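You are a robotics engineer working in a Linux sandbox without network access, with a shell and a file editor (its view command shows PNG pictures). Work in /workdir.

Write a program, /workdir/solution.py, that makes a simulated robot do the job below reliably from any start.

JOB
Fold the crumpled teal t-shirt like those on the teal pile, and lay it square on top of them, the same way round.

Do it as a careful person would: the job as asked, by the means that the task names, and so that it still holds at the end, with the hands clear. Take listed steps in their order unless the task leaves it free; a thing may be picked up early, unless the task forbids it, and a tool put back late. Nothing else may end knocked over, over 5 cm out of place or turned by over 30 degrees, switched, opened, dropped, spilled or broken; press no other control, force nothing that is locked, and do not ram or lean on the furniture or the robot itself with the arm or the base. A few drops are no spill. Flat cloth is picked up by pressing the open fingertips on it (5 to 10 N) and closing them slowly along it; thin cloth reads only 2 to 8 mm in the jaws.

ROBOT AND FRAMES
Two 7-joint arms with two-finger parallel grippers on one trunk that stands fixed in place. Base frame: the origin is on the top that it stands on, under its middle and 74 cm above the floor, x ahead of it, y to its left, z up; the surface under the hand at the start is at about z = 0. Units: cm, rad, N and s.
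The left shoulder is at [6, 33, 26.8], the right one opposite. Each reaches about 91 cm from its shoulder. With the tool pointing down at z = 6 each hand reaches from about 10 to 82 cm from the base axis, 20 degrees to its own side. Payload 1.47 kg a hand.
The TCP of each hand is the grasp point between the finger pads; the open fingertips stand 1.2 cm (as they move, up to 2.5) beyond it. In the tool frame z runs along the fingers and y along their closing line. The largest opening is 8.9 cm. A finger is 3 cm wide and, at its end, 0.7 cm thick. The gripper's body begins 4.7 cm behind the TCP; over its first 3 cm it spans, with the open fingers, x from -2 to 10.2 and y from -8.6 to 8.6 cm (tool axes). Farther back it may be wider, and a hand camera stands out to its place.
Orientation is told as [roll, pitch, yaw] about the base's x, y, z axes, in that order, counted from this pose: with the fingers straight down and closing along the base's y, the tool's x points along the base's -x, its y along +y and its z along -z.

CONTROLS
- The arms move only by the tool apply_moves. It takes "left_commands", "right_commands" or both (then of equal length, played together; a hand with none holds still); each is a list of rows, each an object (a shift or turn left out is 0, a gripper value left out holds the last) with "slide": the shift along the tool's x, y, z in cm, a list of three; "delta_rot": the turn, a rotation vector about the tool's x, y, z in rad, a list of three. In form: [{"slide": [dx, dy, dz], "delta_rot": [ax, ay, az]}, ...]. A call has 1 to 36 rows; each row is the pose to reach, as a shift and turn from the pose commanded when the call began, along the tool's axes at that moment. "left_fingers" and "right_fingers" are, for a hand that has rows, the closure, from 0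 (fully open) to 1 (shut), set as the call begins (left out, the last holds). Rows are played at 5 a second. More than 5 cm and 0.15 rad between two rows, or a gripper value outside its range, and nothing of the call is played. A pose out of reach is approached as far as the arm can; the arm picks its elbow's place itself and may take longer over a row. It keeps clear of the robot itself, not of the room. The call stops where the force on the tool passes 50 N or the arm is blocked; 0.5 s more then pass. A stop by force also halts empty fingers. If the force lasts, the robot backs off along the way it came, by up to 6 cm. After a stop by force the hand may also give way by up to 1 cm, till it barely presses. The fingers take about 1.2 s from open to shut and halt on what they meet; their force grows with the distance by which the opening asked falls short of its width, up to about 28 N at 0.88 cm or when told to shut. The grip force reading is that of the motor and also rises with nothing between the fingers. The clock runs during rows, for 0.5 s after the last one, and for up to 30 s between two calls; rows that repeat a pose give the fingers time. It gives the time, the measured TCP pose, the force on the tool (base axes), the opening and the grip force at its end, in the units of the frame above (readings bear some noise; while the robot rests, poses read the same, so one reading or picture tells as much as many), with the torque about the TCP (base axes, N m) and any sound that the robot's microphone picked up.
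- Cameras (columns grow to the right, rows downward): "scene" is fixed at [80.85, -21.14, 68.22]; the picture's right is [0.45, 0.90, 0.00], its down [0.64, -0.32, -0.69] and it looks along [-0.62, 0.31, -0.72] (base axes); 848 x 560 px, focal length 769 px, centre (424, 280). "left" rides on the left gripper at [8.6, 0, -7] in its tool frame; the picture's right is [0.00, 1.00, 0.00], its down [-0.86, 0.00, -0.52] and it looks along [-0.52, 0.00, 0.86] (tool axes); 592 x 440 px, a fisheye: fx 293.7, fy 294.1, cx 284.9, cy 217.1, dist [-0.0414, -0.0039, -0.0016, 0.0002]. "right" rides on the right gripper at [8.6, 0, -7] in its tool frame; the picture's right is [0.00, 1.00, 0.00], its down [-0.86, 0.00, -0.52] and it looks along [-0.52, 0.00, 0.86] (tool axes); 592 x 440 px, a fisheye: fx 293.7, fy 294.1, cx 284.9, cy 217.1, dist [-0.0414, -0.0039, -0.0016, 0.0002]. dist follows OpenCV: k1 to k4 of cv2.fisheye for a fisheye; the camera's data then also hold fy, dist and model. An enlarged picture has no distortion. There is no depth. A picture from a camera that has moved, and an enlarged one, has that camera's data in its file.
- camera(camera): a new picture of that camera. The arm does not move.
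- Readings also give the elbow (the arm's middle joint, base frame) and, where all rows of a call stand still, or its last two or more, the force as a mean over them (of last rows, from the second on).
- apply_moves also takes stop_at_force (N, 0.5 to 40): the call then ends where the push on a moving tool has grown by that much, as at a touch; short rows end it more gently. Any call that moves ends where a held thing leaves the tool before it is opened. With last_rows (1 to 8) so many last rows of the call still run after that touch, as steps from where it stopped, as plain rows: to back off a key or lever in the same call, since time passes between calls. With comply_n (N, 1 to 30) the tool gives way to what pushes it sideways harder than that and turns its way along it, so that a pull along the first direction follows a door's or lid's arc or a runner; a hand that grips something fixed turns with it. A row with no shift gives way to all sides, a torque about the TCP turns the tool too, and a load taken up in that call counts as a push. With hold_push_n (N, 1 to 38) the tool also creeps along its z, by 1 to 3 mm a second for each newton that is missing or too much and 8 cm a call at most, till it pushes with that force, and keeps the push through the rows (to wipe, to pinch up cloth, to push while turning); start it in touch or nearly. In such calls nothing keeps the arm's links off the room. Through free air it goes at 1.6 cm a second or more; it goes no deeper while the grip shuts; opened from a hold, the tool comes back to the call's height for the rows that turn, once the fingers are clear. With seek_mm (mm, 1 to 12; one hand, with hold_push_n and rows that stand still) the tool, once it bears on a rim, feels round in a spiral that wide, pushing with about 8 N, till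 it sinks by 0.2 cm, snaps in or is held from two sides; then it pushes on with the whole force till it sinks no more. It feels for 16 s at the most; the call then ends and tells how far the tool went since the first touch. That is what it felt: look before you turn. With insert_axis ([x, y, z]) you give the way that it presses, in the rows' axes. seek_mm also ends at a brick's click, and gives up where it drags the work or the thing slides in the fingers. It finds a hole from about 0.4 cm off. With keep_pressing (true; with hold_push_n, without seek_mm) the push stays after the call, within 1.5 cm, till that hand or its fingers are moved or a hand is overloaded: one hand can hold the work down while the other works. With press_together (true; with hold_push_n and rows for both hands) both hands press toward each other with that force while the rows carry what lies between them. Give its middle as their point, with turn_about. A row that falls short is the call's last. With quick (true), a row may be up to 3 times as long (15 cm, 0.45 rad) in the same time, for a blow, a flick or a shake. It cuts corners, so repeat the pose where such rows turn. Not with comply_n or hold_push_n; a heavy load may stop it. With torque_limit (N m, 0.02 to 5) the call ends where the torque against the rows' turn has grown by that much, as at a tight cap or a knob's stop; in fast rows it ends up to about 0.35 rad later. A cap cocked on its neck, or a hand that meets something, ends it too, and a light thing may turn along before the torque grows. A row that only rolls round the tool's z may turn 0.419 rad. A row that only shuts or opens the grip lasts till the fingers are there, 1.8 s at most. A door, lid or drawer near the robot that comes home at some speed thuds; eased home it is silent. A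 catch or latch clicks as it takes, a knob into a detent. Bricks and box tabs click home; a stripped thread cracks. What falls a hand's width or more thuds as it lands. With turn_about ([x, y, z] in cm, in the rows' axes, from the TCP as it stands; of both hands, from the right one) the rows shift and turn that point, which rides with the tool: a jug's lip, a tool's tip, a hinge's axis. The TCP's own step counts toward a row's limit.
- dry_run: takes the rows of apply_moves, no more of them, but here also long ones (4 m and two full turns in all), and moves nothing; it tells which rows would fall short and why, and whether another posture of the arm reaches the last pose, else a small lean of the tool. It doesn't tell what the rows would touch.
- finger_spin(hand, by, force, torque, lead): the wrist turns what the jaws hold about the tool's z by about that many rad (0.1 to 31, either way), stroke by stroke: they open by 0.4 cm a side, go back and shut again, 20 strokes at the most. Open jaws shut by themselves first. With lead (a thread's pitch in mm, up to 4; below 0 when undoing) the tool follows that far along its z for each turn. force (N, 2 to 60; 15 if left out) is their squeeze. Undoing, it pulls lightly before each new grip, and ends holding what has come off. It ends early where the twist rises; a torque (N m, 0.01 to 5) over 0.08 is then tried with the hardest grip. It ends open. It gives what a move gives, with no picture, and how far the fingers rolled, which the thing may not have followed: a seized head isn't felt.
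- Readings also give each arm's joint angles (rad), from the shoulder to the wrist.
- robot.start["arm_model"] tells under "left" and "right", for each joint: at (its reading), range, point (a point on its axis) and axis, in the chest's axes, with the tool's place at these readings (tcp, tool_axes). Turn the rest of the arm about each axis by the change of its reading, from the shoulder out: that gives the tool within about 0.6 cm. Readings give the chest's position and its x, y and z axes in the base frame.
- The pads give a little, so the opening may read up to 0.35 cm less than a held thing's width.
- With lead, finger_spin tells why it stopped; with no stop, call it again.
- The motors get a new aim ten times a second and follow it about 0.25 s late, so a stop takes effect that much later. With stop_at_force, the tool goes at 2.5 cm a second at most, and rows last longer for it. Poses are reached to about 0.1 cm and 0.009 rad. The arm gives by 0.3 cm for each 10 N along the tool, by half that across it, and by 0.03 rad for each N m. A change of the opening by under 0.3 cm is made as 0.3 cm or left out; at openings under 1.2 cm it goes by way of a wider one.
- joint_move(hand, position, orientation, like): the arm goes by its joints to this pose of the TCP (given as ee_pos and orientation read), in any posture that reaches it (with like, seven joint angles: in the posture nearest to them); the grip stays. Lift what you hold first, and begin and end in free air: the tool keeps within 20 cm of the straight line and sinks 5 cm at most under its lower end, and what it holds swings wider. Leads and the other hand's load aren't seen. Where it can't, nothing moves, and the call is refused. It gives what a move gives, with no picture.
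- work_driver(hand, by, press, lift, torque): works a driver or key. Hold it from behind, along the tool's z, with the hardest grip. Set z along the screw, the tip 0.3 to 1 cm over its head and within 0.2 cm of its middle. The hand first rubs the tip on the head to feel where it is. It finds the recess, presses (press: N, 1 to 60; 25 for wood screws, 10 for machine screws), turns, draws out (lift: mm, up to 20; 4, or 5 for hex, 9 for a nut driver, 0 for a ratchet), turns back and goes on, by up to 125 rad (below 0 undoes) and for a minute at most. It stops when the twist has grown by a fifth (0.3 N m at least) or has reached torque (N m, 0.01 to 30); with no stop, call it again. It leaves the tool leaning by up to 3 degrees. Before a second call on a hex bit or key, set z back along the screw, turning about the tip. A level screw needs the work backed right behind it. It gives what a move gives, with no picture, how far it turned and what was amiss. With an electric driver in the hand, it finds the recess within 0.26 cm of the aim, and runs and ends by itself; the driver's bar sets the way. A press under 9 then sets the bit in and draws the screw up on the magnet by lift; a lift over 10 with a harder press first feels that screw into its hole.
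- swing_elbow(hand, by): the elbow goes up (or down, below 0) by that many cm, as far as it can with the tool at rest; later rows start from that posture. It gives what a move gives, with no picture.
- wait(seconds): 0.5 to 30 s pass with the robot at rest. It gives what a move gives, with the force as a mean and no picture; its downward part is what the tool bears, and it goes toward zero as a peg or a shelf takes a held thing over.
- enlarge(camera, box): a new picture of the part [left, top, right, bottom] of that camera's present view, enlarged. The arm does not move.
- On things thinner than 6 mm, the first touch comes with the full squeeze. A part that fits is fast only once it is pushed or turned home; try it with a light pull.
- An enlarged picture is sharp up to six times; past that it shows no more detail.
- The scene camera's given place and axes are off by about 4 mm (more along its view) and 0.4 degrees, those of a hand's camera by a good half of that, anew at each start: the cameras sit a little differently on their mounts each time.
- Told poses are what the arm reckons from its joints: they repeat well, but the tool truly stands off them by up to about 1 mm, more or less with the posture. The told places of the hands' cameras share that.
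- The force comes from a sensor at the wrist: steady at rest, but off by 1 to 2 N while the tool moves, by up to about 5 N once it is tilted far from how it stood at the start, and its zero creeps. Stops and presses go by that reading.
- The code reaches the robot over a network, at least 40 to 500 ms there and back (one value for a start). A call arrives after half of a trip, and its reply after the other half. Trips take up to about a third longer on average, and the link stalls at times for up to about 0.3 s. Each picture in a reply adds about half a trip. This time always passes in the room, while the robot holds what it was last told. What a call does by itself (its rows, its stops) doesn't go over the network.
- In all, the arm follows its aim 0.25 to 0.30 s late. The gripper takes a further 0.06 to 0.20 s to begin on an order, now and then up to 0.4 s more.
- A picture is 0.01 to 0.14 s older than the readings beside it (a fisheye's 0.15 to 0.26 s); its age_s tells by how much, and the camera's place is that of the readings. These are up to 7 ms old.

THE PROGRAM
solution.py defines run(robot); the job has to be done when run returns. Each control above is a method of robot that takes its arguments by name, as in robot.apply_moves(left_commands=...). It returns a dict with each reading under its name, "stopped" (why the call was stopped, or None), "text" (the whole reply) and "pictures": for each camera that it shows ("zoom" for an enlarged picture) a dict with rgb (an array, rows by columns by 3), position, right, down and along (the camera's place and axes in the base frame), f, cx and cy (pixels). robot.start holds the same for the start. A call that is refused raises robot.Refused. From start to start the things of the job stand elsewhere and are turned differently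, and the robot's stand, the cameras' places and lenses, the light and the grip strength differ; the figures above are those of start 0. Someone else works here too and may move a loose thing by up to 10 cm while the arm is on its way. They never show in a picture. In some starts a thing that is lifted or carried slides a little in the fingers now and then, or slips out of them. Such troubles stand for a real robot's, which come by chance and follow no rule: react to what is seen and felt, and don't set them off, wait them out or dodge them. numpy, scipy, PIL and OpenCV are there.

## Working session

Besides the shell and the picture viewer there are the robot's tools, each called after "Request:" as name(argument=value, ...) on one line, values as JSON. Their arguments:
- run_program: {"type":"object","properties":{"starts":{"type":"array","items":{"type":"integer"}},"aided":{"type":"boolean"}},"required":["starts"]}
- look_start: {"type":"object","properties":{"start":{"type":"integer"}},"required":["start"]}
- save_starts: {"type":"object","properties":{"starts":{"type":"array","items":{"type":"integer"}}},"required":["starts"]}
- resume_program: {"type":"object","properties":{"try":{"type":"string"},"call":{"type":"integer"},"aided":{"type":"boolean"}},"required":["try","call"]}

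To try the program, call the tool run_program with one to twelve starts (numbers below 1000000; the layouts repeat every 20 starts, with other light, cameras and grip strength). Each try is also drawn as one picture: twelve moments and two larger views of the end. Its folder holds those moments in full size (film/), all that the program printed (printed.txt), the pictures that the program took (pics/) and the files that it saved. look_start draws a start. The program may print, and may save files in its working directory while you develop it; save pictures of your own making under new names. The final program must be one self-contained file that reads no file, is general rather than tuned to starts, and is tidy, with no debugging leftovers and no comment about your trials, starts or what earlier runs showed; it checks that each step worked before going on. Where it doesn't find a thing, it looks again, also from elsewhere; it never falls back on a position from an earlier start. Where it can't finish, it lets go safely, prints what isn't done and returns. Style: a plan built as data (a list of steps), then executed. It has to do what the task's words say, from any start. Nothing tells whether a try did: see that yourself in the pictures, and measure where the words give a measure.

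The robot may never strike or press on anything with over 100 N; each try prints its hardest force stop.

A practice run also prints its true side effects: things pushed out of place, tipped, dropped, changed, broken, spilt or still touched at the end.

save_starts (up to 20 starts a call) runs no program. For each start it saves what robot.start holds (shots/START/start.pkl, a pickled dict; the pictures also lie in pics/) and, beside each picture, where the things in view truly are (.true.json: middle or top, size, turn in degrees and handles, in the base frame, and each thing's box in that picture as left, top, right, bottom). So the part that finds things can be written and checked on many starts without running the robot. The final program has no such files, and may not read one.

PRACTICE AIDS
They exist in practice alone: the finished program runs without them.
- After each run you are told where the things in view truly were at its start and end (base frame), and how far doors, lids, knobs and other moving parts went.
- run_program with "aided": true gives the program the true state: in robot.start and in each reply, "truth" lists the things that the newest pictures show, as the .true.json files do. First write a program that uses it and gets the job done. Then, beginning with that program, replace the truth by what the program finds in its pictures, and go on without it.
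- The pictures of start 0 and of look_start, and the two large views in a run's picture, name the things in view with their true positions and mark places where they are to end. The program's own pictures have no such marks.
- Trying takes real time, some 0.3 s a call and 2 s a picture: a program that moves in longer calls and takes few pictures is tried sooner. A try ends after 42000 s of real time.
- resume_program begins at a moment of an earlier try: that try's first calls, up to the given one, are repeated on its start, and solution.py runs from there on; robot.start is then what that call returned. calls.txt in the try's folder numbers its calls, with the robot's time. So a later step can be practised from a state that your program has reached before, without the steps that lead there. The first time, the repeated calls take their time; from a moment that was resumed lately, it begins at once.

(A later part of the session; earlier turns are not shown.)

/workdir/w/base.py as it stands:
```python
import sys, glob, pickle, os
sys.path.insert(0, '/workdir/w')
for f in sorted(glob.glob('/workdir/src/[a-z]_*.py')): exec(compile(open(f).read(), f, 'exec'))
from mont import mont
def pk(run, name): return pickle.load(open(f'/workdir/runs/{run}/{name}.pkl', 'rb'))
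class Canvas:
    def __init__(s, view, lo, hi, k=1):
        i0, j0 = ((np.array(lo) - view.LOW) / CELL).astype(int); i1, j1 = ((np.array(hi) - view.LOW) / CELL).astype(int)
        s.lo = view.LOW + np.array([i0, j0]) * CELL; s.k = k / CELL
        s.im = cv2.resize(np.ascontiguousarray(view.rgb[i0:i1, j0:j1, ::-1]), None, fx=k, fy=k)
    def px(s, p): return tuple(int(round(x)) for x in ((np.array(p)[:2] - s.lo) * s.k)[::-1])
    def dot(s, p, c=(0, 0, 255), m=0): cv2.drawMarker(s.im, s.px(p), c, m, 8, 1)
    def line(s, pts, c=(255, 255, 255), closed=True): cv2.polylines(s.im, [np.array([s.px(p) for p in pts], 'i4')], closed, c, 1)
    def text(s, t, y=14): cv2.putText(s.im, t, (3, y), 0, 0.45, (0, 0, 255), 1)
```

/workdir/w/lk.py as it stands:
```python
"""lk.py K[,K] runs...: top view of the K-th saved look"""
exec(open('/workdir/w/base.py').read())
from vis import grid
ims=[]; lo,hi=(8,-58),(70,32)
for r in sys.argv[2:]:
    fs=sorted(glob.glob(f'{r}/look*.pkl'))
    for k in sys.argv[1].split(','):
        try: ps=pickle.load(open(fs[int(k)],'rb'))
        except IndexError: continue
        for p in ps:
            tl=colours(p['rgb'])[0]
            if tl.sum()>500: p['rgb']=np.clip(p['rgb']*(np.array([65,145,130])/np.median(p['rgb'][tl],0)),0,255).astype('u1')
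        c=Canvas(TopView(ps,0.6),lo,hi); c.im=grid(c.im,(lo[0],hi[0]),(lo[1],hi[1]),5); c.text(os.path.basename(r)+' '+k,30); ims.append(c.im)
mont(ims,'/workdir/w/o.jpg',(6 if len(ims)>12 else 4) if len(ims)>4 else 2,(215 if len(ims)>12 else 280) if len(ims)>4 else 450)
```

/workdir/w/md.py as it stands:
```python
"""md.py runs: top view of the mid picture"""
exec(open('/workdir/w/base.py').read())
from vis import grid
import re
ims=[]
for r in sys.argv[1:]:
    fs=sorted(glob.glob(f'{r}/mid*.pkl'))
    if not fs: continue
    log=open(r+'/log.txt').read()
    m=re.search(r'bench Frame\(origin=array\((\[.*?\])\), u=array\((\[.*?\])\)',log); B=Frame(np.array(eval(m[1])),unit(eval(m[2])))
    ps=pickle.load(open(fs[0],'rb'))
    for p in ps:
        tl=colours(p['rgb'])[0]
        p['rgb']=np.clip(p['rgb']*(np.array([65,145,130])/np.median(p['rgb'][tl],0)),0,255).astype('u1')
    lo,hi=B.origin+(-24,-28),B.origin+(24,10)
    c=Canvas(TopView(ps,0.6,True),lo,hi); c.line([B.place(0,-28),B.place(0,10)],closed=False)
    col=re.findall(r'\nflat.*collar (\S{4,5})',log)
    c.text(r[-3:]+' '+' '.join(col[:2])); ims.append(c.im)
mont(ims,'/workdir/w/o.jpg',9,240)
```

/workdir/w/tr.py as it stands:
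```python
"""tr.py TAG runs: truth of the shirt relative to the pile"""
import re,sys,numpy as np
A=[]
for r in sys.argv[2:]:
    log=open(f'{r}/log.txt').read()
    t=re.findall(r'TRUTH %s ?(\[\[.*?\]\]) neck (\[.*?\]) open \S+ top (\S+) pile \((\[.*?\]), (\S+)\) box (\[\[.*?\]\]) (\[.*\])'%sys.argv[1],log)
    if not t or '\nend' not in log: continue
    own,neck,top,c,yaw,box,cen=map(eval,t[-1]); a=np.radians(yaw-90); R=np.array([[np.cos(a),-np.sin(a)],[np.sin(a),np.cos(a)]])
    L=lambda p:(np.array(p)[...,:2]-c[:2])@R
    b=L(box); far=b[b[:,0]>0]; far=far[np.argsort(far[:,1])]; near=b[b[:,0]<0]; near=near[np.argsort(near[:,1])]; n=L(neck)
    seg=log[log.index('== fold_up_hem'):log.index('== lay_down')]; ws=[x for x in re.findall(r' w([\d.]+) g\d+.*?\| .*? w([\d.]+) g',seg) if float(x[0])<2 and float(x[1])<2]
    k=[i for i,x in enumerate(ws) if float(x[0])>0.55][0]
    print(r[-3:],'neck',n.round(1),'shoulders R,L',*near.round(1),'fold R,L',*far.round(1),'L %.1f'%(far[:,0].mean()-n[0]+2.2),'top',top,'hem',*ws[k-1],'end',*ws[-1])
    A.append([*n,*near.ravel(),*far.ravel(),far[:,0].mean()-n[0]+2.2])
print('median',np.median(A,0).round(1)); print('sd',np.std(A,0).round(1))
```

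Request:
run_program(starts=[240,241,242,243,244,246,247,248,249,252,254,255], aided=true)

```text
start 240: the program ran to its end; ended at 237 s after 147 calls; force stops 0; side effects: none; picture: runs/060_start240/film.png
truly, at the start (base frame, cm): teal t-shirt middle [47.2, 4.0, 2.0], its own corners (two of the hem, then the upper outer ends) [[60.3, 6.1, 0.2], [56.1, 9.0, 0.2], [55.6, 5.8, 0.5], [50.9, 10.1, 6.8]], the middle of its top edge [44.0, -20.5, 0.8], 26% lying open; folded teal t-shirt middle [47.0, 45.0, 2.9], turned 91.0 degrees
truly, at the end (base frame, cm): teal t-shirt middle [50.2, 44.3, 5.4], its own corners (two of the hem, then the upper outer ends) [[36.4, 38.4, 5.1], [39.6, 55.6, 4.4], [45.2, 42.9, 5.4], [43.6, 46.5, 4.9]], the middle of its top edge [30.7, 43.6, 4.1], 30% lying open; folded teal t-shirt middle [46.6, 45.0, 2.9], turned 91.0 degrees; folded teal t-shirt middle [46.0, 45.8, 0.9], turned 88.0 degrees

start 241: the program ran to its end; ended at 301 s after 150 calls; force stops 0; side effects: none; picture: runs/060_start241/film.png
truly, at the start (base frame, cm): teal t-shirt middle [46.5, -11.9, 2.0], its own corners (two of the hem, then the upper outer ends) [[59.4, -9.2, 0.2], [55.0, -6.4, 0.2], [54.7, -9.7, 0.5], [49.8, -5.6, 6.8]], the middle of its top edge [44.5, -36.6, 0.8], 26% lying open; folded teal t-shirt middle [42.0, 34.9, 2.9], turned 91.0 degrees; folded teal t-shirt middle [41.4, 35.7, 0.9], turned 89.0 degrees
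truly, at the end (base frame, cm): teal t-shirt middle [44.3, 35.9, 5.4], its own corners (two of the hem, then the upper outer ends) [[33.0, 28.8, 5.1], [32.4, 42.5, 4.7], [36.8, 33.2, 4.2], [38.6, 37.9, 6.5]], the middle of its top edge [25.5, 35.2, 4.1], 29% lying open; folded teal t-shirt middle [42.0, 34.9, 2.9], turned 91.0 degrees; folded teal t-shirt middle [41.4, 35.7, 0.9], turned 89.0 degrees

start 242: the program ran to its end; ended at 253 s after 152 calls; force stops 0; side effects: none; picture: runs/060_start242/film.png
truly, at the start (base frame, cm): teal t-shirt middle [48.5, 1.2, 2.0], its own corners (two of the hem, then the upper outer ends) [[61.0, 5.4, 0.2], [56.3, 7.6, 0.2], [56.4, 4.4, 0.5], [51.0, 7.8, 6.8]], the middle of its top edge [49.3, -23.5, 0.8], 26% lying open; folded teal t-shirt middle [47.0, 45.0, 2.9], turned 91.0 degrees
truly, at the end (base frame, cm): teal t-shirt middle [50.2, 45.1, 5.1], its own corners (two of the hem, then the upper outer ends) [[36.2, 36.6, 5.1], [37.5, 51.2, 4.7], [42.4, 44.6, 4.8], [42.0, 46.6, 5.5]], the middle of its top edge [32.1, 45.5, 4.1], 30% lying open; folded teal t-shirt middle [46.9, 45.0, 2.9], turned 91.0 degrees; folded teal t-shirt middle [46.3, 45.7, 0.9], turned 89.0 degrees

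start 243: the program ran to its end; ended at 265 s after 145 calls; force stops 0; side effects: none; picture: runs/060_start243/film.png
truly, at the start (base frame, cm): teal t-shirt middle [51.4, -4.4, 2.0], its own corners (two of the hem, then the upper outer ends) [[64.6, -3.5, 0.2], [60.6, -0.2, 0.2], [59.9, -3.4, 0.5], [55.6, 1.3, 6.8]], the middle of its top edge [46.0, -28.6, 0.8], 26% lying open; folded teal t-shirt middle [47.0, 45.0, 2.9], turned 91.0 degrees; folded teal t-shirt middle [46.4, 45.7, 0.9], turned 89.0 degrees
truly, at the end (base frame, cm): teal t-shirt middle [50.5, 44.0, 5.2], its own corners (two of the hem, then the upper outer ends) [[37.5, 37.0, 4.5], [37.6, 52.9, 4.7], [46.7, 41.6, 5.1], [42.6, 46.2, 5.4]], the middle of its top edge [31.2, 44.6, 4.1], 31% lying open; folded teal t-shirt middle [47.0, 44.9, 2.9], turned 91.0 degrees; folded teal t-shirt middle [46.4, 45.7, 0.9], turned 89.0 degrees

start 244: the program ran to its end; ended at 275 s after 154 calls; force stops 0; side effects: none; picture: runs/060_start244/film.png
truly, at the start (base frame, cm): teal t-shirt middle [47.1, 2.4, 2.0], its own corners (two of the hem, then the upper outer ends) [[60.2, 3.5, 0.2], [56.3, 6.8, 0.2], [55.5, 3.5, 0.5], [51.2, 8.2, 6.8]], the middle of its top edge [41.9, -21.8, 0.8], 26% lying open; folded teal t-shirt middle [47.0, 49.9, 2.9], turned 91.0 degrees; folded teal t-shirt middle [46.4, 50.7, 0.9], turned 89.0 degrees
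truly, at the end (base frame, cm): teal t-shirt middle [47.3, 51.2, 5.4], its own corners (two of the hem, then the upper outer ends) [[32.6, 45.3, 4.1], [35.4, 60.6, 5.3], [46.1, 50.1, 4.7], [43.4, 51.3, 5.8]], the middle of its top edge [30.6, 50.4, 4.1], 28% lying open; folded teal t-shirt middle [47.0, 49.9, 2.9], turned 91.0 degrees; folded teal t-shirt middle [46.4, 50.7, 0.9], turned 89.0 degrees

start 246: the program ran to its end; ended at 235 s after 146 calls; force stops 0; side effects: none; picture: runs/060_start246/film.png
truly, at the start (base frame, cm): teal t-shirt middle [49.4, -3.4, 2.0], its own corners (two of the hem, then the upper outer ends) [[62.5, -1.5, 0.2], [58.3, 1.5, 0.2], [57.7, -1.7, 0.5], [53.1, 2.7, 6.8]], the middle of its top edge [45.8, -27.9, 0.8], 26% lying open; folded teal t-shirt middle [47.0, 44.9, 2.9], turned 91.0 degrees; folded teal t-shirt middle [46.4, 45.7, 0.9], turned 89.0 degrees
truly, at the end (base frame, cm): teal t-shirt middle [49.3, 43.8, 5.3], its own corners (two of the hem, then the upper outer ends) [[37.0, 36.5, 4.9], [35.4, 54.3, 4.1], [44.4, 43.7, 5.7], [40.1, 46.5, 5.4]], the middle of its top edge [31.2, 42.6, 4.1], 30% lying open; folded teal t-shirt middle [47.0, 44.9, 2.9], turned 91.0 degrees; folded teal t-shirt middle [46.4, 45.7, 0.9], turned 89.0 degrees

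start 247: the program ran to its end; ended at 273 s after 174 calls; force stops 0; side effects: none; picture: runs/060_start247/film.png
truly, at the start (base frame, cm): teal t-shirt middle [49.2, -9.0, 2.0], its own corners (two of the hem, then the upper outer ends) [[62.4, -8.9, 0.2], [58.7, -5.4, 0.2], [57.7, -8.5, 0.5], [53.7, -3.5, 6.8]], the middle of its top edge [42.3, -32.8, 0.8], 26% lying open; folded teal t-shirt middle [47.0, 35.0, 2.9], turned 91.0 degrees; folded teal t-shirt middle [46.4, 35.7, 0.9], turned 89.0 degrees
truly, at the end (base frame, cm): teal t-shirt middle [47.3, 32.7, 5.5], its own corners (two of the hem, then the upper outer ends) [[29.5, 26.3, 6.9], [32.6, 41.9, 6.6], [43.5, 30.3, 4.4], [41.3, 36.9, 6.2]], the middle of its top edge [44.6, 33.8, 5.6], 27% lying open; folded teal t-shirt middle [47.0, 35.0, 2.9], turned 91.0 degrees; folded teal t-shirt middle [46.4, 35.7, 0.9], turned 89.0 degrees
draw it square: the pile could not be measured
Gave up: the pile could not be measured. Not done: draw it square.

start 248: the program ran to its end; ended at 353 s after 195 calls; force stops 0; side effects: none; picture: runs/060_start248/film.png
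truly, at the start (base frame, cm): teal t-shirt middle [43.0, 5.1, 2.0], its own corners (two of the hem, then the upper outer ends) [[55.2, 10.2, 0.2], [50.4, 12.1, 0.2], [50.7, 8.8, 0.5], [45.1, 11.9, 6.8]], the middle of its top edge [45.5, -19.5, 0.8], 26% lying open; folded teal t-shirt middle [42.0, 49.9, 2.9], turned 91.0 degrees; folded teal t-shirt middle [41.4, 50.7, 0.9], turned 89.0 degrees
truly, at the end (base frame, cm): teal t-shirt middle [44.2, 52.5, 5.3], its own corners (two of the hem, then the upper outer ends) [[28.9, 39.1, 4.9], [31.0, 62.7, 4.1], [44.2, 51.8, 5.6], [36.1, 53.5, 5.8]], the middle of its top edge [31.2, 58.7, 5.4], 27% lying open; folded teal t-shirt middle [41.7, 51.3, 2.9], turned 94.0 degrees; folded teal t-shirt middle [41.2, 51.7, 0.9], turned 91.0 degrees
open the collar: the collar lies folded over
open the collar: the collar lies folded over
hang it smooth: the hem is curled
hang it smooth: the hem is curled

start 249: the program ran to its end; ended at 250 s after 154 calls; force stops 0; side effects: none; picture: runs/060_start249/film.png
truly, at the start (base frame, cm): teal t-shirt middle [47.6, -0.4, 2.0], its own corners (two of the hem, then the upper outer ends) [[60.8, -1.4, 0.2], [57.3, 2.5, 0.2], [56.1, -0.6, 0.5], [52.5, 4.7, 6.8]], the middle of its top edge [38.8, -23.5, 0.8], 26% lying open; folded teal t-shirt middle [47.0, 45.0, 2.9], turned 91.0 degrees
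truly, at the end (base frame, cm): teal t-shirt middle [50.8, 45.5, 5.3], its own corners (two of the hem, then the upper outer ends) [[39.2, 38.6, 5.4], [37.6, 56.1, 4.4], [45.7, 43.1, 4.4], [45.6, 49.8, 5.4]], the middle of its top edge [32.6, 45.1, 4.1], 29% lying open; folded teal t-shirt middle [47.0, 45.0, 2.9], turned 91.0 degrees; folded teal t-shirt middle [46.4, 45.7, 0.9], turned 89.0 degrees

start 252: the program ran to its end; ended at 251 s after 146 calls; force stops 0; side effects: none; picture: runs/060_start252/film.png
truly, at the start (base frame, cm): teal t-shirt middle [43.6, -1.8, 2.0], its own corners (two of the hem, then the upper outer ends) [[56.6, 0.2, 0.2], [52.4, 3.2, 0.2], [51.9, -0.1, 0.5], [47.2, 4.3, 6.8]], the middle of its top edge [40.2, -26.3, 0.8], 26% lying open; folded teal t-shirt middle [37.0, 44.9, 2.9], turned 91.0 degrees; folded teal t-shirt middle [36.4, 45.7, 0.9], turned 89.0 degrees
truly, at the end (base frame, cm): teal t-shirt middle [39.4, 43.9, 5.5], its own corners (two of the hem, then the upper outer ends) [[26.6, 39.8, 4.4], [30.8, 57.4, 4.7], [34.8, 44.5, 4.2], [29.8, 44.2, 4.9]], the middle of its top edge [20.9, 43.7, 4.1], 29% lying open; folded teal t-shirt middle [37.0, 44.9, 2.9], turned 91.0 degrees; folded teal t-shirt middle [36.4, 45.7, 0.9], turned 89.0 degrees

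start 254: the program ran to its end; ended at 261 s after 146 calls; force stops 0; side effects: none; picture: runs/060_start254/film.png
truly, at the start (base frame, cm): teal t-shirt middle [45.1, -3.2, 2.0], its own corners (two of the hem, then the upper outer ends) [[56.9, 2.8, 0.2], [52.0, 4.3, 0.2], [52.5, 1.0, 0.5], [46.7, 3.7, 6.8]], the middle of its top edge [49.5, -27.5, 0.8], 26% lying open; folded teal t-shirt middle [47.0, 45.0, 2.9], turned 91.0 degrees; folded teal t-shirt middle [46.4, 45.7, 0.9], turned 89.0 degrees
truly, at the end (base frame, cm): teal t-shirt middle [47.7, 44.7, 5.1], its own corners (two of the hem, then the upper outer ends) [[31.8, 36.9, 4.7], [33.0, 54.2, 4.6], [45.1, 41.0, 4.4], [42.6, 49.1, 5.5]], the middle of its top edge [30.3, 44.5, 4.5], 28% lying open; folded teal t-shirt middle [46.6, 45.0, 2.9], turned 91.0 degrees; folded teal t-shirt middle [45.9, 45.7, 0.9], turned 89.0 degrees

start 255: the program ran to its end; ended at 250 s after 154 calls; force stops 0; side effects: none; picture: runs/060_start255/film.png
truly, at the start (base frame, cm): teal t-shirt middle [48.3, 0.2, 2.0], its own corners (two of the hem, then the upper outer ends) [[61.4, 2.3, 0.2], [57.1, 5.2, 0.2], [56.7, 2.0, 0.5], [51.9, 6.3, 6.8]], the middle of its top edge [45.2, -24.4, 0.8], 26% lying open
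truly, at the end (base frame, cm): teal t-shirt middle [46.2, 2.2, 1.3], its own corners (two of the hem, then the upper outer ends) [[46.8, -25.9, 1.5], [37.0, -20.2, 0.4], [47.9, 12.2, 1.6], [41.1, 18.2, 0.5]], the middle of its top edge [43.1, 26.4, 1.0], 34% lying open; folded teal t-shirt middle [47.1, 46.0, 2.9], turned 91.0 degrees; folded teal t-shirt middle [46.4, 46.8, 0.9], turned 89.0 degrees
open the collar: the collar lies folded over
open the collar: the collar lies folded over
turn the sleeve in: a sleeve sticks out
fold the hem up: the shirt is out of shape
fold the hem up: the shirt is out of shape
Gave up: the shirt is out of shape. Not done: fold the hem up; lay the shirt on the pile; draw it square.
```

```bash
cd /workdir; grep -H SAY runs/060*/log.txt | cut -c6-140; python3 w/tr.py "" runs/060*; for r in runs/060*; do echo -n "${r: -3} "; grep -h "^flat" $r/log.txt | sed 's/.*collar \([^ ]\{4,5\}\).*/\1/' | tr '\n' ' '; grep "^label" $r/log.txt | tr '\n' ' '; awk '/== draw_sh/{f=1} f' $r/log.txt | grep -o "w0\.[0-9]* g2\|w1\.[0-9]* g2" | head -2 | tr '\n' ' '; echo; done; python3 w/fin.py runs/060*
```

```text
060_start247/log.txt:SAY draw it square: the pile could not be measured
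060_start247/log.txt:SAY Gave up: the pile could not be measured. Not done: draw it square.
060_start248/log.txt:SAY open the collar: the collar lies folded over
060_start248/log.txt:SAY open the collar: the collar lies folded over
060_start248/log.txt:SAY hang it smooth: the hem is curled
060_start248/log.txt:SAY hang it smooth: the hem is curled
060_start255/log.txt:SAY open the collar: the collar lies folded over
060_start255/log.txt:SAY open the collar: the collar lies folded over
060_start255/log.txt:SAY turn the sleeve in: a sleeve sticks out
060_start255/log.txt:SAY fold the hem up: the shirt is out of shape
060_start255/log.txt:SAY fold the hem up: the shirt is out of shape
060_start255/log.txt:SAY Gave up: the shirt is out of shape. Not done: fold the hem up; lay the shirt on the pile; draw it square.
240 neck [-15.9  -1.1] shoulders R,L [-13.7 -14.9] [-14.6  11.9] fold R,L [ 18.2 -15.1] [19.1 12.6] L 36.8 top 8.2 hem 0.21 0.27 end 0.67 0.8
241 neck [-16.5   0.6] shoulders R,L [-15.2 -13.6] [-15.8  14.2] fold R,L [ 16.5 -11.7] [17.4 16.4] L 35.6 top 8.1 hem 0.36 0.24 end 0.92 0.48
242 neck [-14.8   0.8] shoulders R,L [-13.6 -13.2] [-13.7  13.2] fold R,L [ 18.6 -14.4] [19.2 14.5] L 35.8 top 7.5 hem 0.32 0.28 end 0.88 0.8
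243 neck [-15.8  -0. ] shoulders R,L [-14.3 -15.4] [-15.   12.2] fold R,L [ 18.7 -13.9] [18.7 14.9] L 36.7 top 7.8 hem 0.38 0.32 end 0.83 0.8
244 neck [-16.4   0.8] shoulders R,L [-15.2 -13. ] [-16.6  13. ] fold R,L [ 15.2 -12.5] [15.1 15.3] L 33.7 top 8.2 hem 0.31 0.24 end 0.77 0.67
246 neck [-15.8  -2. ] shoulders R,L [-14.8 -16.2] [-15.1  13.1] fold R,L [ 16.9 -14.7] [17.8 13.1] L 35.4 top 7.9 hem 0.29 0.32 end 0.72 0.8
248 neck [-10.    8.1] shoulders R,L [-11.7 -15.4] [-12.7  13.9] fold R,L [ 15.6 -15.1] [17.5 16.5] L 28.7 top 9.1 hem 0.36 0.28 end 1.0 1.28
249 neck [-14.4   0.4] shoulders R,L [-12.9 -13.4] [-14.6  12.3] fold R,L [ 18.8 -13.7] [19.  12.6] L 35.5 top 8.9 hem 0.4 0.45 end 0.8 0.88
252 neck [-16.1  -0.9] shoulders R,L [-15.6 -13.9] [-14.6  13.7] fold R,L [ 17.2 -15.3] [15.2 13.4] L 34.6 top 8.9 hem 0.33 0.23 end 0.69 0.79
254 neck [-16.3  -0.2] shoulders R,L [-13.8 -15.2] [-13.6  15.7] fold R,L [ 15.9 -14.3] [17.  14.2] L 34.9 top 8.4 hem 0.31 0.31 end 0.78 0.71
median [-15.9   0.2 -14.  -14.4 -14.6  13.2  17.1 -14.4  17.7  14.3  35.5]
sd [1.9 2.6 1.1 1.1 1.1 1.1 1.3 1.1 1.4 1.4 2.2]
240 -14.8 -12.6 -13.1 -13.2 -13.3 label [ 2.77 -1.9 ] -3.9 label [-0.72 -1.67] 1.0 w0.32 g2 w0.32 g2 
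241 -13.7 -13.0 -13.2 -13.4 -12.5 label [2.95 1.08] 6.0 label [-1.74  0.37] 4.1 w0.32 g2 w0.32 g2 
242 -13.7 -12.9 -13.2 -13.4 -13.4 label [ 2.1  -0.39] 1.5 label [-0.06 -0.25] 0.7 w0.2 g2 w0.2 g2 
243 -14.2 -14.1 -14.1 -14.2 -14.3 label [ 2.13 -0.16] 3.5 label [-0.3  -0.68] 1.0 w0.32 g2 w0.26 g2 
244 -14.1 -13.6 -14.0 -13.7 -14.2 label [3.72 0.89] 1.5 label [-1.35  0.95] 1.6 w0.43 g2 w0.41 g2 
246 -13.8 -14.3 -14.5 -14.5 -14.8 label [ 2.18 -1.1 ] -1.0 label [-0.62 -1.65] 1.3 w0.32 g2 w0.29 g2 
247 -14.7 -14.2 -14.7 -14.6 -14.1 label [ 1.94 -1.13] 2.3 w0.16 g2 w0.55 g2 
248 None None None None None None None label [0.8  2.11] -0.2 label [0.31 2.23] -3.2 w0.0 g2 w0.16 g2 
249 -14.8 -13.2 -13.9 -14.0 -14.0 label [3.2 0.2] 1.4 label [-0.24 -0.01] 4.2 w0.35 g2 w0.35 g2 
252 -14.5 -14.3 -14.2 -14.1 -14.4 label [ 3.28 -1.24] -4.2 label [-0.85 -1.49] -1.2 w0.36 g2 w0.23 g2 
254 -14.7 -13.8 -13.9 -13.9 -14.0 label [3.88 0.39] 0.8 label [-1.14 -0.26] 1.5 w0.31 g2 w0.25 g2 
255 None None None None None None None None 
060_start240 u -17.8..19.8 (37.5) v -15.5..13.9 (29.4) fill 0.91 h [5.  6.4 7.6] top 8.2 neck [-15.9  -1.1]
060_start241 u -17.6..18.1 (35.8) v -13.6..16.8 (30.4) fill 0.88 h [5.4 6.8 7.8] top 8.1 neck [-16.5   0.6]
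060_start242 u -16.4..19.9 (36.2) v -14.5..13.5 (28.0) fill 0.93 h [5.  6.  6.6] top 7.5 neck [-14.8   0.8]
060_start243 u -17.1..19.8 (36.9) v -16.2..14.1 (30.4) fill 0.92 h [5.2 6.2 6.8] top 7.8 neck [-15.8  -0. ]
060_start244 u -17.9..17.4 (35.2) v -14.1..14.8 (28.9) fill 0.93 h [5.4 6.2 7.2] top 8.2 neck [-16.4   0.8]
060_start246 u -18.0..19.0 (37.0) v -17.4..14.1 (31.5) fill 0.89 h [6.  6.8 7.4] top 7.9 neck [-15.8  -2. ]
runs/060_start247 no end
060_start248 u -16.2..18.9 (35.1) v -14.1..16.5 (30.6) fill 0.87 h [5.2 6.4 7.8] top 9.1 neck [-10.    8.1]
060_start249 u -16.8..19.6 (36.4) v -13.8..14.9 (28.6) fill 0.92 h [5.2 6.2 7.2] top 8.9 neck [-14.4   0.4]
060_start252 u -18.1..17.6 (35.8) v -15.6..14.2 (29.9) fill 0.90 h [5.4 6.6 8.2] top 8.9 neck [-16.1  -0.9]
060_start254 u -16.9..17.2 (34.1) v -14.8..15.2 (30.0) fill 0.89 h [5.  5.8 6.6] top 8.4 neck [-16.3  -0.2]
runs/060_start255 no end
```

View /workdir/w/o.jpg

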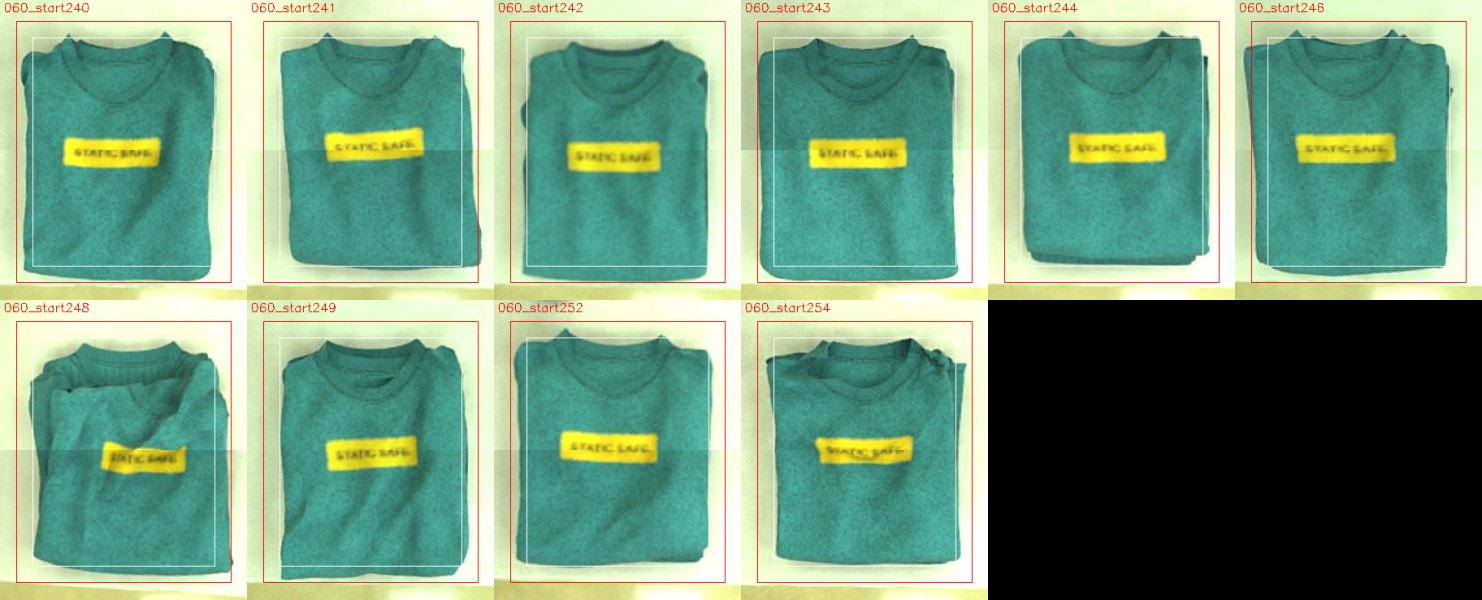

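```bash
cd /workdir; grep -h "collar at\|^span" runs/060*/log.txt | cut -c1-60 | paste - - ; awk '/== lay_down/{f=1} f' runs/060_start247/log.txt | head -32 | cut -c1-250; python3 w/md.py runs/060_start248 runs/060_start255; cp w/o.jpg w/o1.jpg; python3 w/lk.py 1,2,3,4 runs/060_start248 runs/060_start255
```

```text
span 54.81037528643307	collar at [-9.9  1.1] [5.9 1.7] 15.340000610351566
span 56.56809315307882	collar at [-7.3 -1.5] [ 7.5 -0.9] 14.81999938964844
span 54.91526811402093	collar at [-8.9  1.1] [6.7 1.1] 15.940000610351568
span 54.9128825363707	collar at [-10.5   0.5] [5.3 1.1] 14.500001831054691
span 55.09583021858726	collar at [-9.9  0.6] [6.1 0.6] 14.940000000000007
span 56.60909943254459	collar at [-11.5  -1.3] [ 4.1 -0.3] 12.5
span 54.77553147909327	collar at [-10.7   1.1] [4.9 1.5] 14.859998168945317
span 52.93787842614685	collar at [-8.1  1. ] [ 3.9 -4.2] 17.740000000000002
span 55.07040120027226	collar at [-8.9  1.9] [6.7 2.3] 16.580000610351565
span 55.07799326518878	collar at [-8.   0.5] [7.4 0.9] 16.00000030517578
span 55.08612131292769	collar at [-8.9  2.1] [7.1 2.5] 16.739999389648446
span 54.86845641703136	collar at [-11.5   0.7] [ 3.1 -4.7] 15.460000198878715
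== lay_down_packet
#121 t=197 apply 55.3,46.4,36.1 o-0.40,0.00,1.57 F0.7,-1.4,-0.5 w0.86 g24 j0.1,-0.2,-0.3,2.0,0.1,0.9,-1.9 e5,35,56 | 54.7,22.4,35.6 o-0.78,-0.17,1.77 F0.5,1.0,-0.8 w1.05 g22 j1.4,0.5,-0.7,1.4,-0.1,0.6,2.4 e12,-15,50
#122 t=199 apply 64.8,46.5,27.0 o-0.40,-0.00,1.57 F0.8,-1.7,-0.6 w0.86 g23 j0.1,0.2,-0.3,1.9,0.2,0.7,-2.0 e16,34,55 | 64.1,22.4,26.6 o-0.78,-0.17,1.77 F0.9,1.1,-1.2 w1.05 g22 j1.2,0.8,-0.6,1.2,0.0,0.5,2.3 e18,-12,44
   TRUTH peek [[65.8, 27.3, 29.4], [62.6, 43.0, 25.5], [64.3, 31.6, 15.5], [66.2, 38.1, 19.1]] neck [67.3, 34.4, 25.3] open 0.09 top 30.0 pile ([47.0, 35.0, 2.9], 91.0) box [[65.6, 49.3, 6.0], [63.7, 20.1, 26.8], [71.7, 19.9, 0.9], [69.2, 49.6, 1.1]]
#124 t=202 apply 39.4,46.4,9.3 o-0.35,0.00,1.57 F1.5,-1.4,0.1 w0.86 g24 j0.0,-0.3,-0.5,2.9,0.1,0.2,-2.1 e2,36,56 | 39.6,23.2,9.2 o-0.34,0.07,1.75 F1.1,1.0,0.1 w1.05 g22 j1.5,0.7,-0.5,1.6,-0.0,0.8,2.5 e10,-10,46
   TRUTH peek [[41.9, 28.3, 10.0], [37.0, 43.0, 7.9], [48.1, 31.9, 4.4], [44.9, 38.2, 4.8]] neck [42.2, 34.5, 7.5] open 0.24 top 10.8 pile ([47.0, 35.0, 2.9], 91.0) box [[39.4, 48.3, 9.0], [40.2, 19.7, 8.4], [64.5, 18.8, 5.5], [64.9, 48.9, 5.9]] [50.
#126 t=205 apply 39.4,46.4,9.3 o-0.35,0.00,1.57 F1.0,-0.6,0.0 w5.97 g0 j0.0,-0.3,-0.5,2.9,0.1,0.2,-2.1 e2,36,56 | 39.6,23.1,9.1 o-0.35,0.07,1.75 F0.5,0.4,-0.1 w5.97 g0 j1.5,0.7,-0.5,1.6,-0.0,0.8,2.5 e10,-10,46
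#127 t=206 apply 38.0,46.4,21.0 o-0.35,0.00,1.57 F0.6,-0.5,-0.1 w5.97 g0 j-0.2,-0.7,-0.3,2.8,-0.1,0.7,-2.0 e-8,32,53 | 38.2,23.1,20.9 o-0.35,0.07,1.75 F0.2,0.3,-0.2 w5.97 g0 j1.5,0.6,-0.5,1.5,-0.1,1.0,2.5 e9,-14,49
   TRUTH peek [[35.6, 28.0, 8.4], [35.2, 42.3, 4.9], [48.1, 31.9, 4.4], [44.9, 38.3, 4.9]] neck [40.8, 34.7, 5.8] open 0.26 top 10.7 pile ([47.0, 35.0, 2.9], 91.0) box [[36.8, 47.8, 5.3], [34.4, 21.3, 5.5], [64.5, 18.8, 5.3], [65.0, 48.9, 5.9]] [50.1
== see_packet
#129 t=208 apply 38.0,46.4,21.0 o-0.35,0.00,1.57 F0.7,-0.5,-0.2 w5.97 g0 j-0.2,-0.7,-0.3,2.8,-0.1,0.7,-2.0 e-8,32,53 | 38.6,-4.9,29.9 o0.00,-0.01,1.78 F0.2,0.0,-0.1 w5.97 g0 j1.5,-0.2,-0.7,2.0,-0.1,1.3,2.2 e9,-36,56
#130 t=210 apply 42.3,44.5,38.0 o0.00,0.35,1.57 F0.5,-0.1,1.1 w8.89 g0 j-0.0,-0.2,-0.4,1.8,0.2,1.7,-2.0 e4,35,56 | 38.6,-4.9,29.9 o0.00,-0.00,1.78 F0.1,0.1,0.1 w5.97 g0 j1.5,-0.2,-0.7,2.0,-0.1,1.3,2.2 e9,-36,56
#132 t=212 apply 52.2,44.5,38.0 o-0.00,0.35,1.57 F0.6,-0.1,1.1 w8.89 g0 j-0.0,0.1,-0.5,1.5,0.4,1.7,-2.0 e14,35,55 | 38.6,-4.8,29.9 o0.00,-0.00,1.78 F0.1,0.3,0.0 w5.97 g0 j1.5,-0.2,-0.7,2.0,-0.1,1.3,2.2 e9,-36,56
collar height 7.6 top 5.6
label [ 1.94 -1.13] 2.3
   TRUTH packet [[35.6, 28.0, 8.4], [35.2, 42.3, 4.9], [48.1, 31.9, 4.4], [44.9, 38.3, 4.9]] neck [40.8, 34.7, 5.8] open 0.26 top 10.7 pile ([47.0, 35.0, 2.9], 91.0) box [[36.8, 47.8, 5.3], [34.4, 21.3, 5.5], [64.5, 18.8, 5.3], [65.0, 48.9, 5.9]] [50
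   TRUTH  [[35.6, 28.0, 8.4], [35.2, 42.3, 4.9], [48.1, 31.9, 4.4], [44.9, 38.3, 4.9]] neck [40.8, 34.7, 5.8] open 0.26 top 10.7 pile ([47.0, 35.0, 2.9], 91.0) box [[36.8, 47.8, 5.3], [34.4, 21.3, 5.5], [64.5, 18.8, 5.3], [65.0, 48.9, 5.9]] [50.1, 34
== draw_shoulders
#134 t=215 apply 33.8,46.8,24.6 o-0.14,-0.01,1.57 F0.6,-0.3,0.1 w4.76 g0 j-0.1,-0.7,-0.3,2.6,-0.2,1.1,-1.9 e-10,33,52 | 35.0,22.7,24.5 o-0.14,0.03,1.77 F0.6,0.6,-0.2 w4.76 g0 j1.5,0.5,-0.5,1.3,0.1,1.2,2.4 e10,-14,49
#135 t=217 apply 33.9,46.8,11.9 o-0.15,0.01,1.57 F0.6,-0.1,0.2 w4.76 g0 j-0.1,-0.5,-0.4,2.9,-0.2,0.6,-1.9 e-4,34,55 | 34.8,22.9,11.8 o-0.15,0.04,1.77 F0.4,0.4,0.1 w4.76 g0 j1.5,0.7,-0.5,1.6,0.2,0.9,2.4 e10,-12,47
#136 t=220 apply 34.0,46.8,6.9 o-0.15,-0.00,1.57 F0.5,0.1,0.4 w4.76 g0 j-0.1,-0.3,-0.5,2.9,-0.2,0.4,-2.0 e1,35,56 | 34.9,22.8,7.0 o-0.14,0.03,1.77 F0.3,0.8,1.0 w4.76 g0 j1.5,0.7,-0.4,1.6,0.2,0.8,2.4 e10,-10,46
#137 t=222 apply 36.3,46.8,7.0 o-0.15,0.01,1.57 F0.1,-0.1,0.6 w0.16 g28 j-0.0,-0.2,-0.5,2.8,-0.1,0.4,-2.0 e4,36,56 | 37.2,22.8,7.0 o-0.14,0.03,1.78 F-1.2,0.3,2.5 w0.55 g28 j1.4,0.7,-0.4,1.5,0.2,0.9,2.3 e11,-10,45
   TRUTH peek [[36.6, 26.7, 8.0], [35.6, 43.3, 4.9], [48.1, 31.9, 4.4], [44.9, 38.3, 4.9]] neck [40.5, 34.8, 6.9] open 0.26 top 11.1 pile ([47.0, 35.0, 2.9], 91.0) box [[37.2, 48.1, 4.1], [38.2, 20.3, 4.6], [64.5, 18.8, 5.3], [65.0, 48.9, 5.9]] [50.2
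#139 t=227 apply 32.9,47.1,10.1 o-0.27,0.01,1.57 F0.7,-0.3,0.0 w0.16 g28 j-0.1,-0.6,-0.5,3.0,-0.2,0.4,-2.0 e-6,34,54 | 32.9,22.7,10.1 o-0.29,0.06,1.76 F0.0,-0.3,-0.2 w0.55 g28 j1.7,0.6,-0.5,1.7,0.0,0.8,2.6 e7,-12,48
#140 t=229 apply 32.9,47.1,10.1 o-0.27,0.01,1.57 F0.9,-0.1,0.0 w5.5 g0 j-0.1,-0.5,-0.5,3.0,-0.2,0.4,-2.0 e-6,34,54 | 32.9,22.6,10.1 o-0.29,0.06,1.76 F0.1,0.0,0.0 w5.54 g0 j1.7,0.6,-0.5,1.7,0.0,0.8,2.6 e7,-12,48
#141 t=230 apply 31.9,47.1,21.9 o-0.26,0.01,1.57 F0.7,-0.3,0.1 w5.5 g0 j-0.2,-0.9,-0.4,2.8,-0.2,1.0,-2.0 e-13,31,49 | 31.7,22.5,21.8 o-0.29,0.06,1.76 F0.3,0.1,-0.7 w5.54 g0 j1.7,0.5,-0.6,1.6,-0.0,1.0,2.6 e7,-16,51
== see_packet
#142 t=233 apply 31.9,47.1,22.0 o-0.26,0.01,1.57 F0.9,-0.2,-0.2 w5.5 g0 j-0.2,-0.9,-0.4,2.8,-0.2,1.0,-2.0 e-13,31,49 | 38.4,-4.8,30.0 o-0.00,0.00,1.77 F0.5,0.0,-0.2 w5.54 g0 j1.6,-0.2,-0.8,2.0,-0.2,1.3,2.2 e10,-36,56
#143 t=236 apply 42.1,44.5,38.0 o-0.00,0.35,1.57 F0.7,0.1,1.0 w8.89 g0 j0.1,-0.2,-0.5,1.8,0.2,1.7,-2.0 e4,36,56 | 38.4,-4.8,30.0 o-0.00,0.00,1.77 F0.5,-0.2,-0.3 w5.54 g0 j1.6,-0.2,-0.8,2.0,-0.2,1.3,2.2 e10,-36,56
#145 t=237 apply 52.2,44.5,37.9 o0.00,0.35,1.57 F0.6,0.2,0.8 w8.89 g0 j0.1,0.1,-0.5,1.5,0.4,1.7,-2.0 e14,35,55 | 38.5,-4.8,30.0 o-0.00,0.00,1.77 F0.4,0.1,-0.2 w5.54 g0 j1.6,-0.2,-0.8,2.0,-0.2,1.3,2.2 e10,-36,56
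#147 t=240 apply 42.2,44.5,38.1 o0.00,0.36,1.57 F0.9,0.0,1.1 w8.89 g0 j0.1,-0.2,-0.5,1.8,0.2,1.7,-2.0 e4,36,56 | 38.4,-4.8,30.0 o-0.00,0.00,1.77 F0.3,-0.1,-0.4 w5.54 g0 j1.6,-0.2,-0.8,2.0,-0.2,1.3,2.2 e10,-36,56
#149 t=242 apply 52.2,44.4,38.0 o-0.00,0.35,1.57 F0.6,0.2,1.1 w8.89 g0 j0.1,0.1,-0.5,1.5,0.4,1.7,-2.0 e14,35,55 | 38.5,-4.8,30.1 o-0.00,0.00,1.77 F0.3,0.0,-0.3 w5.54 g0 j1.6,-0.2,-0.8,2.0,-0.2,1.3,2.2 e10,-36,56
```

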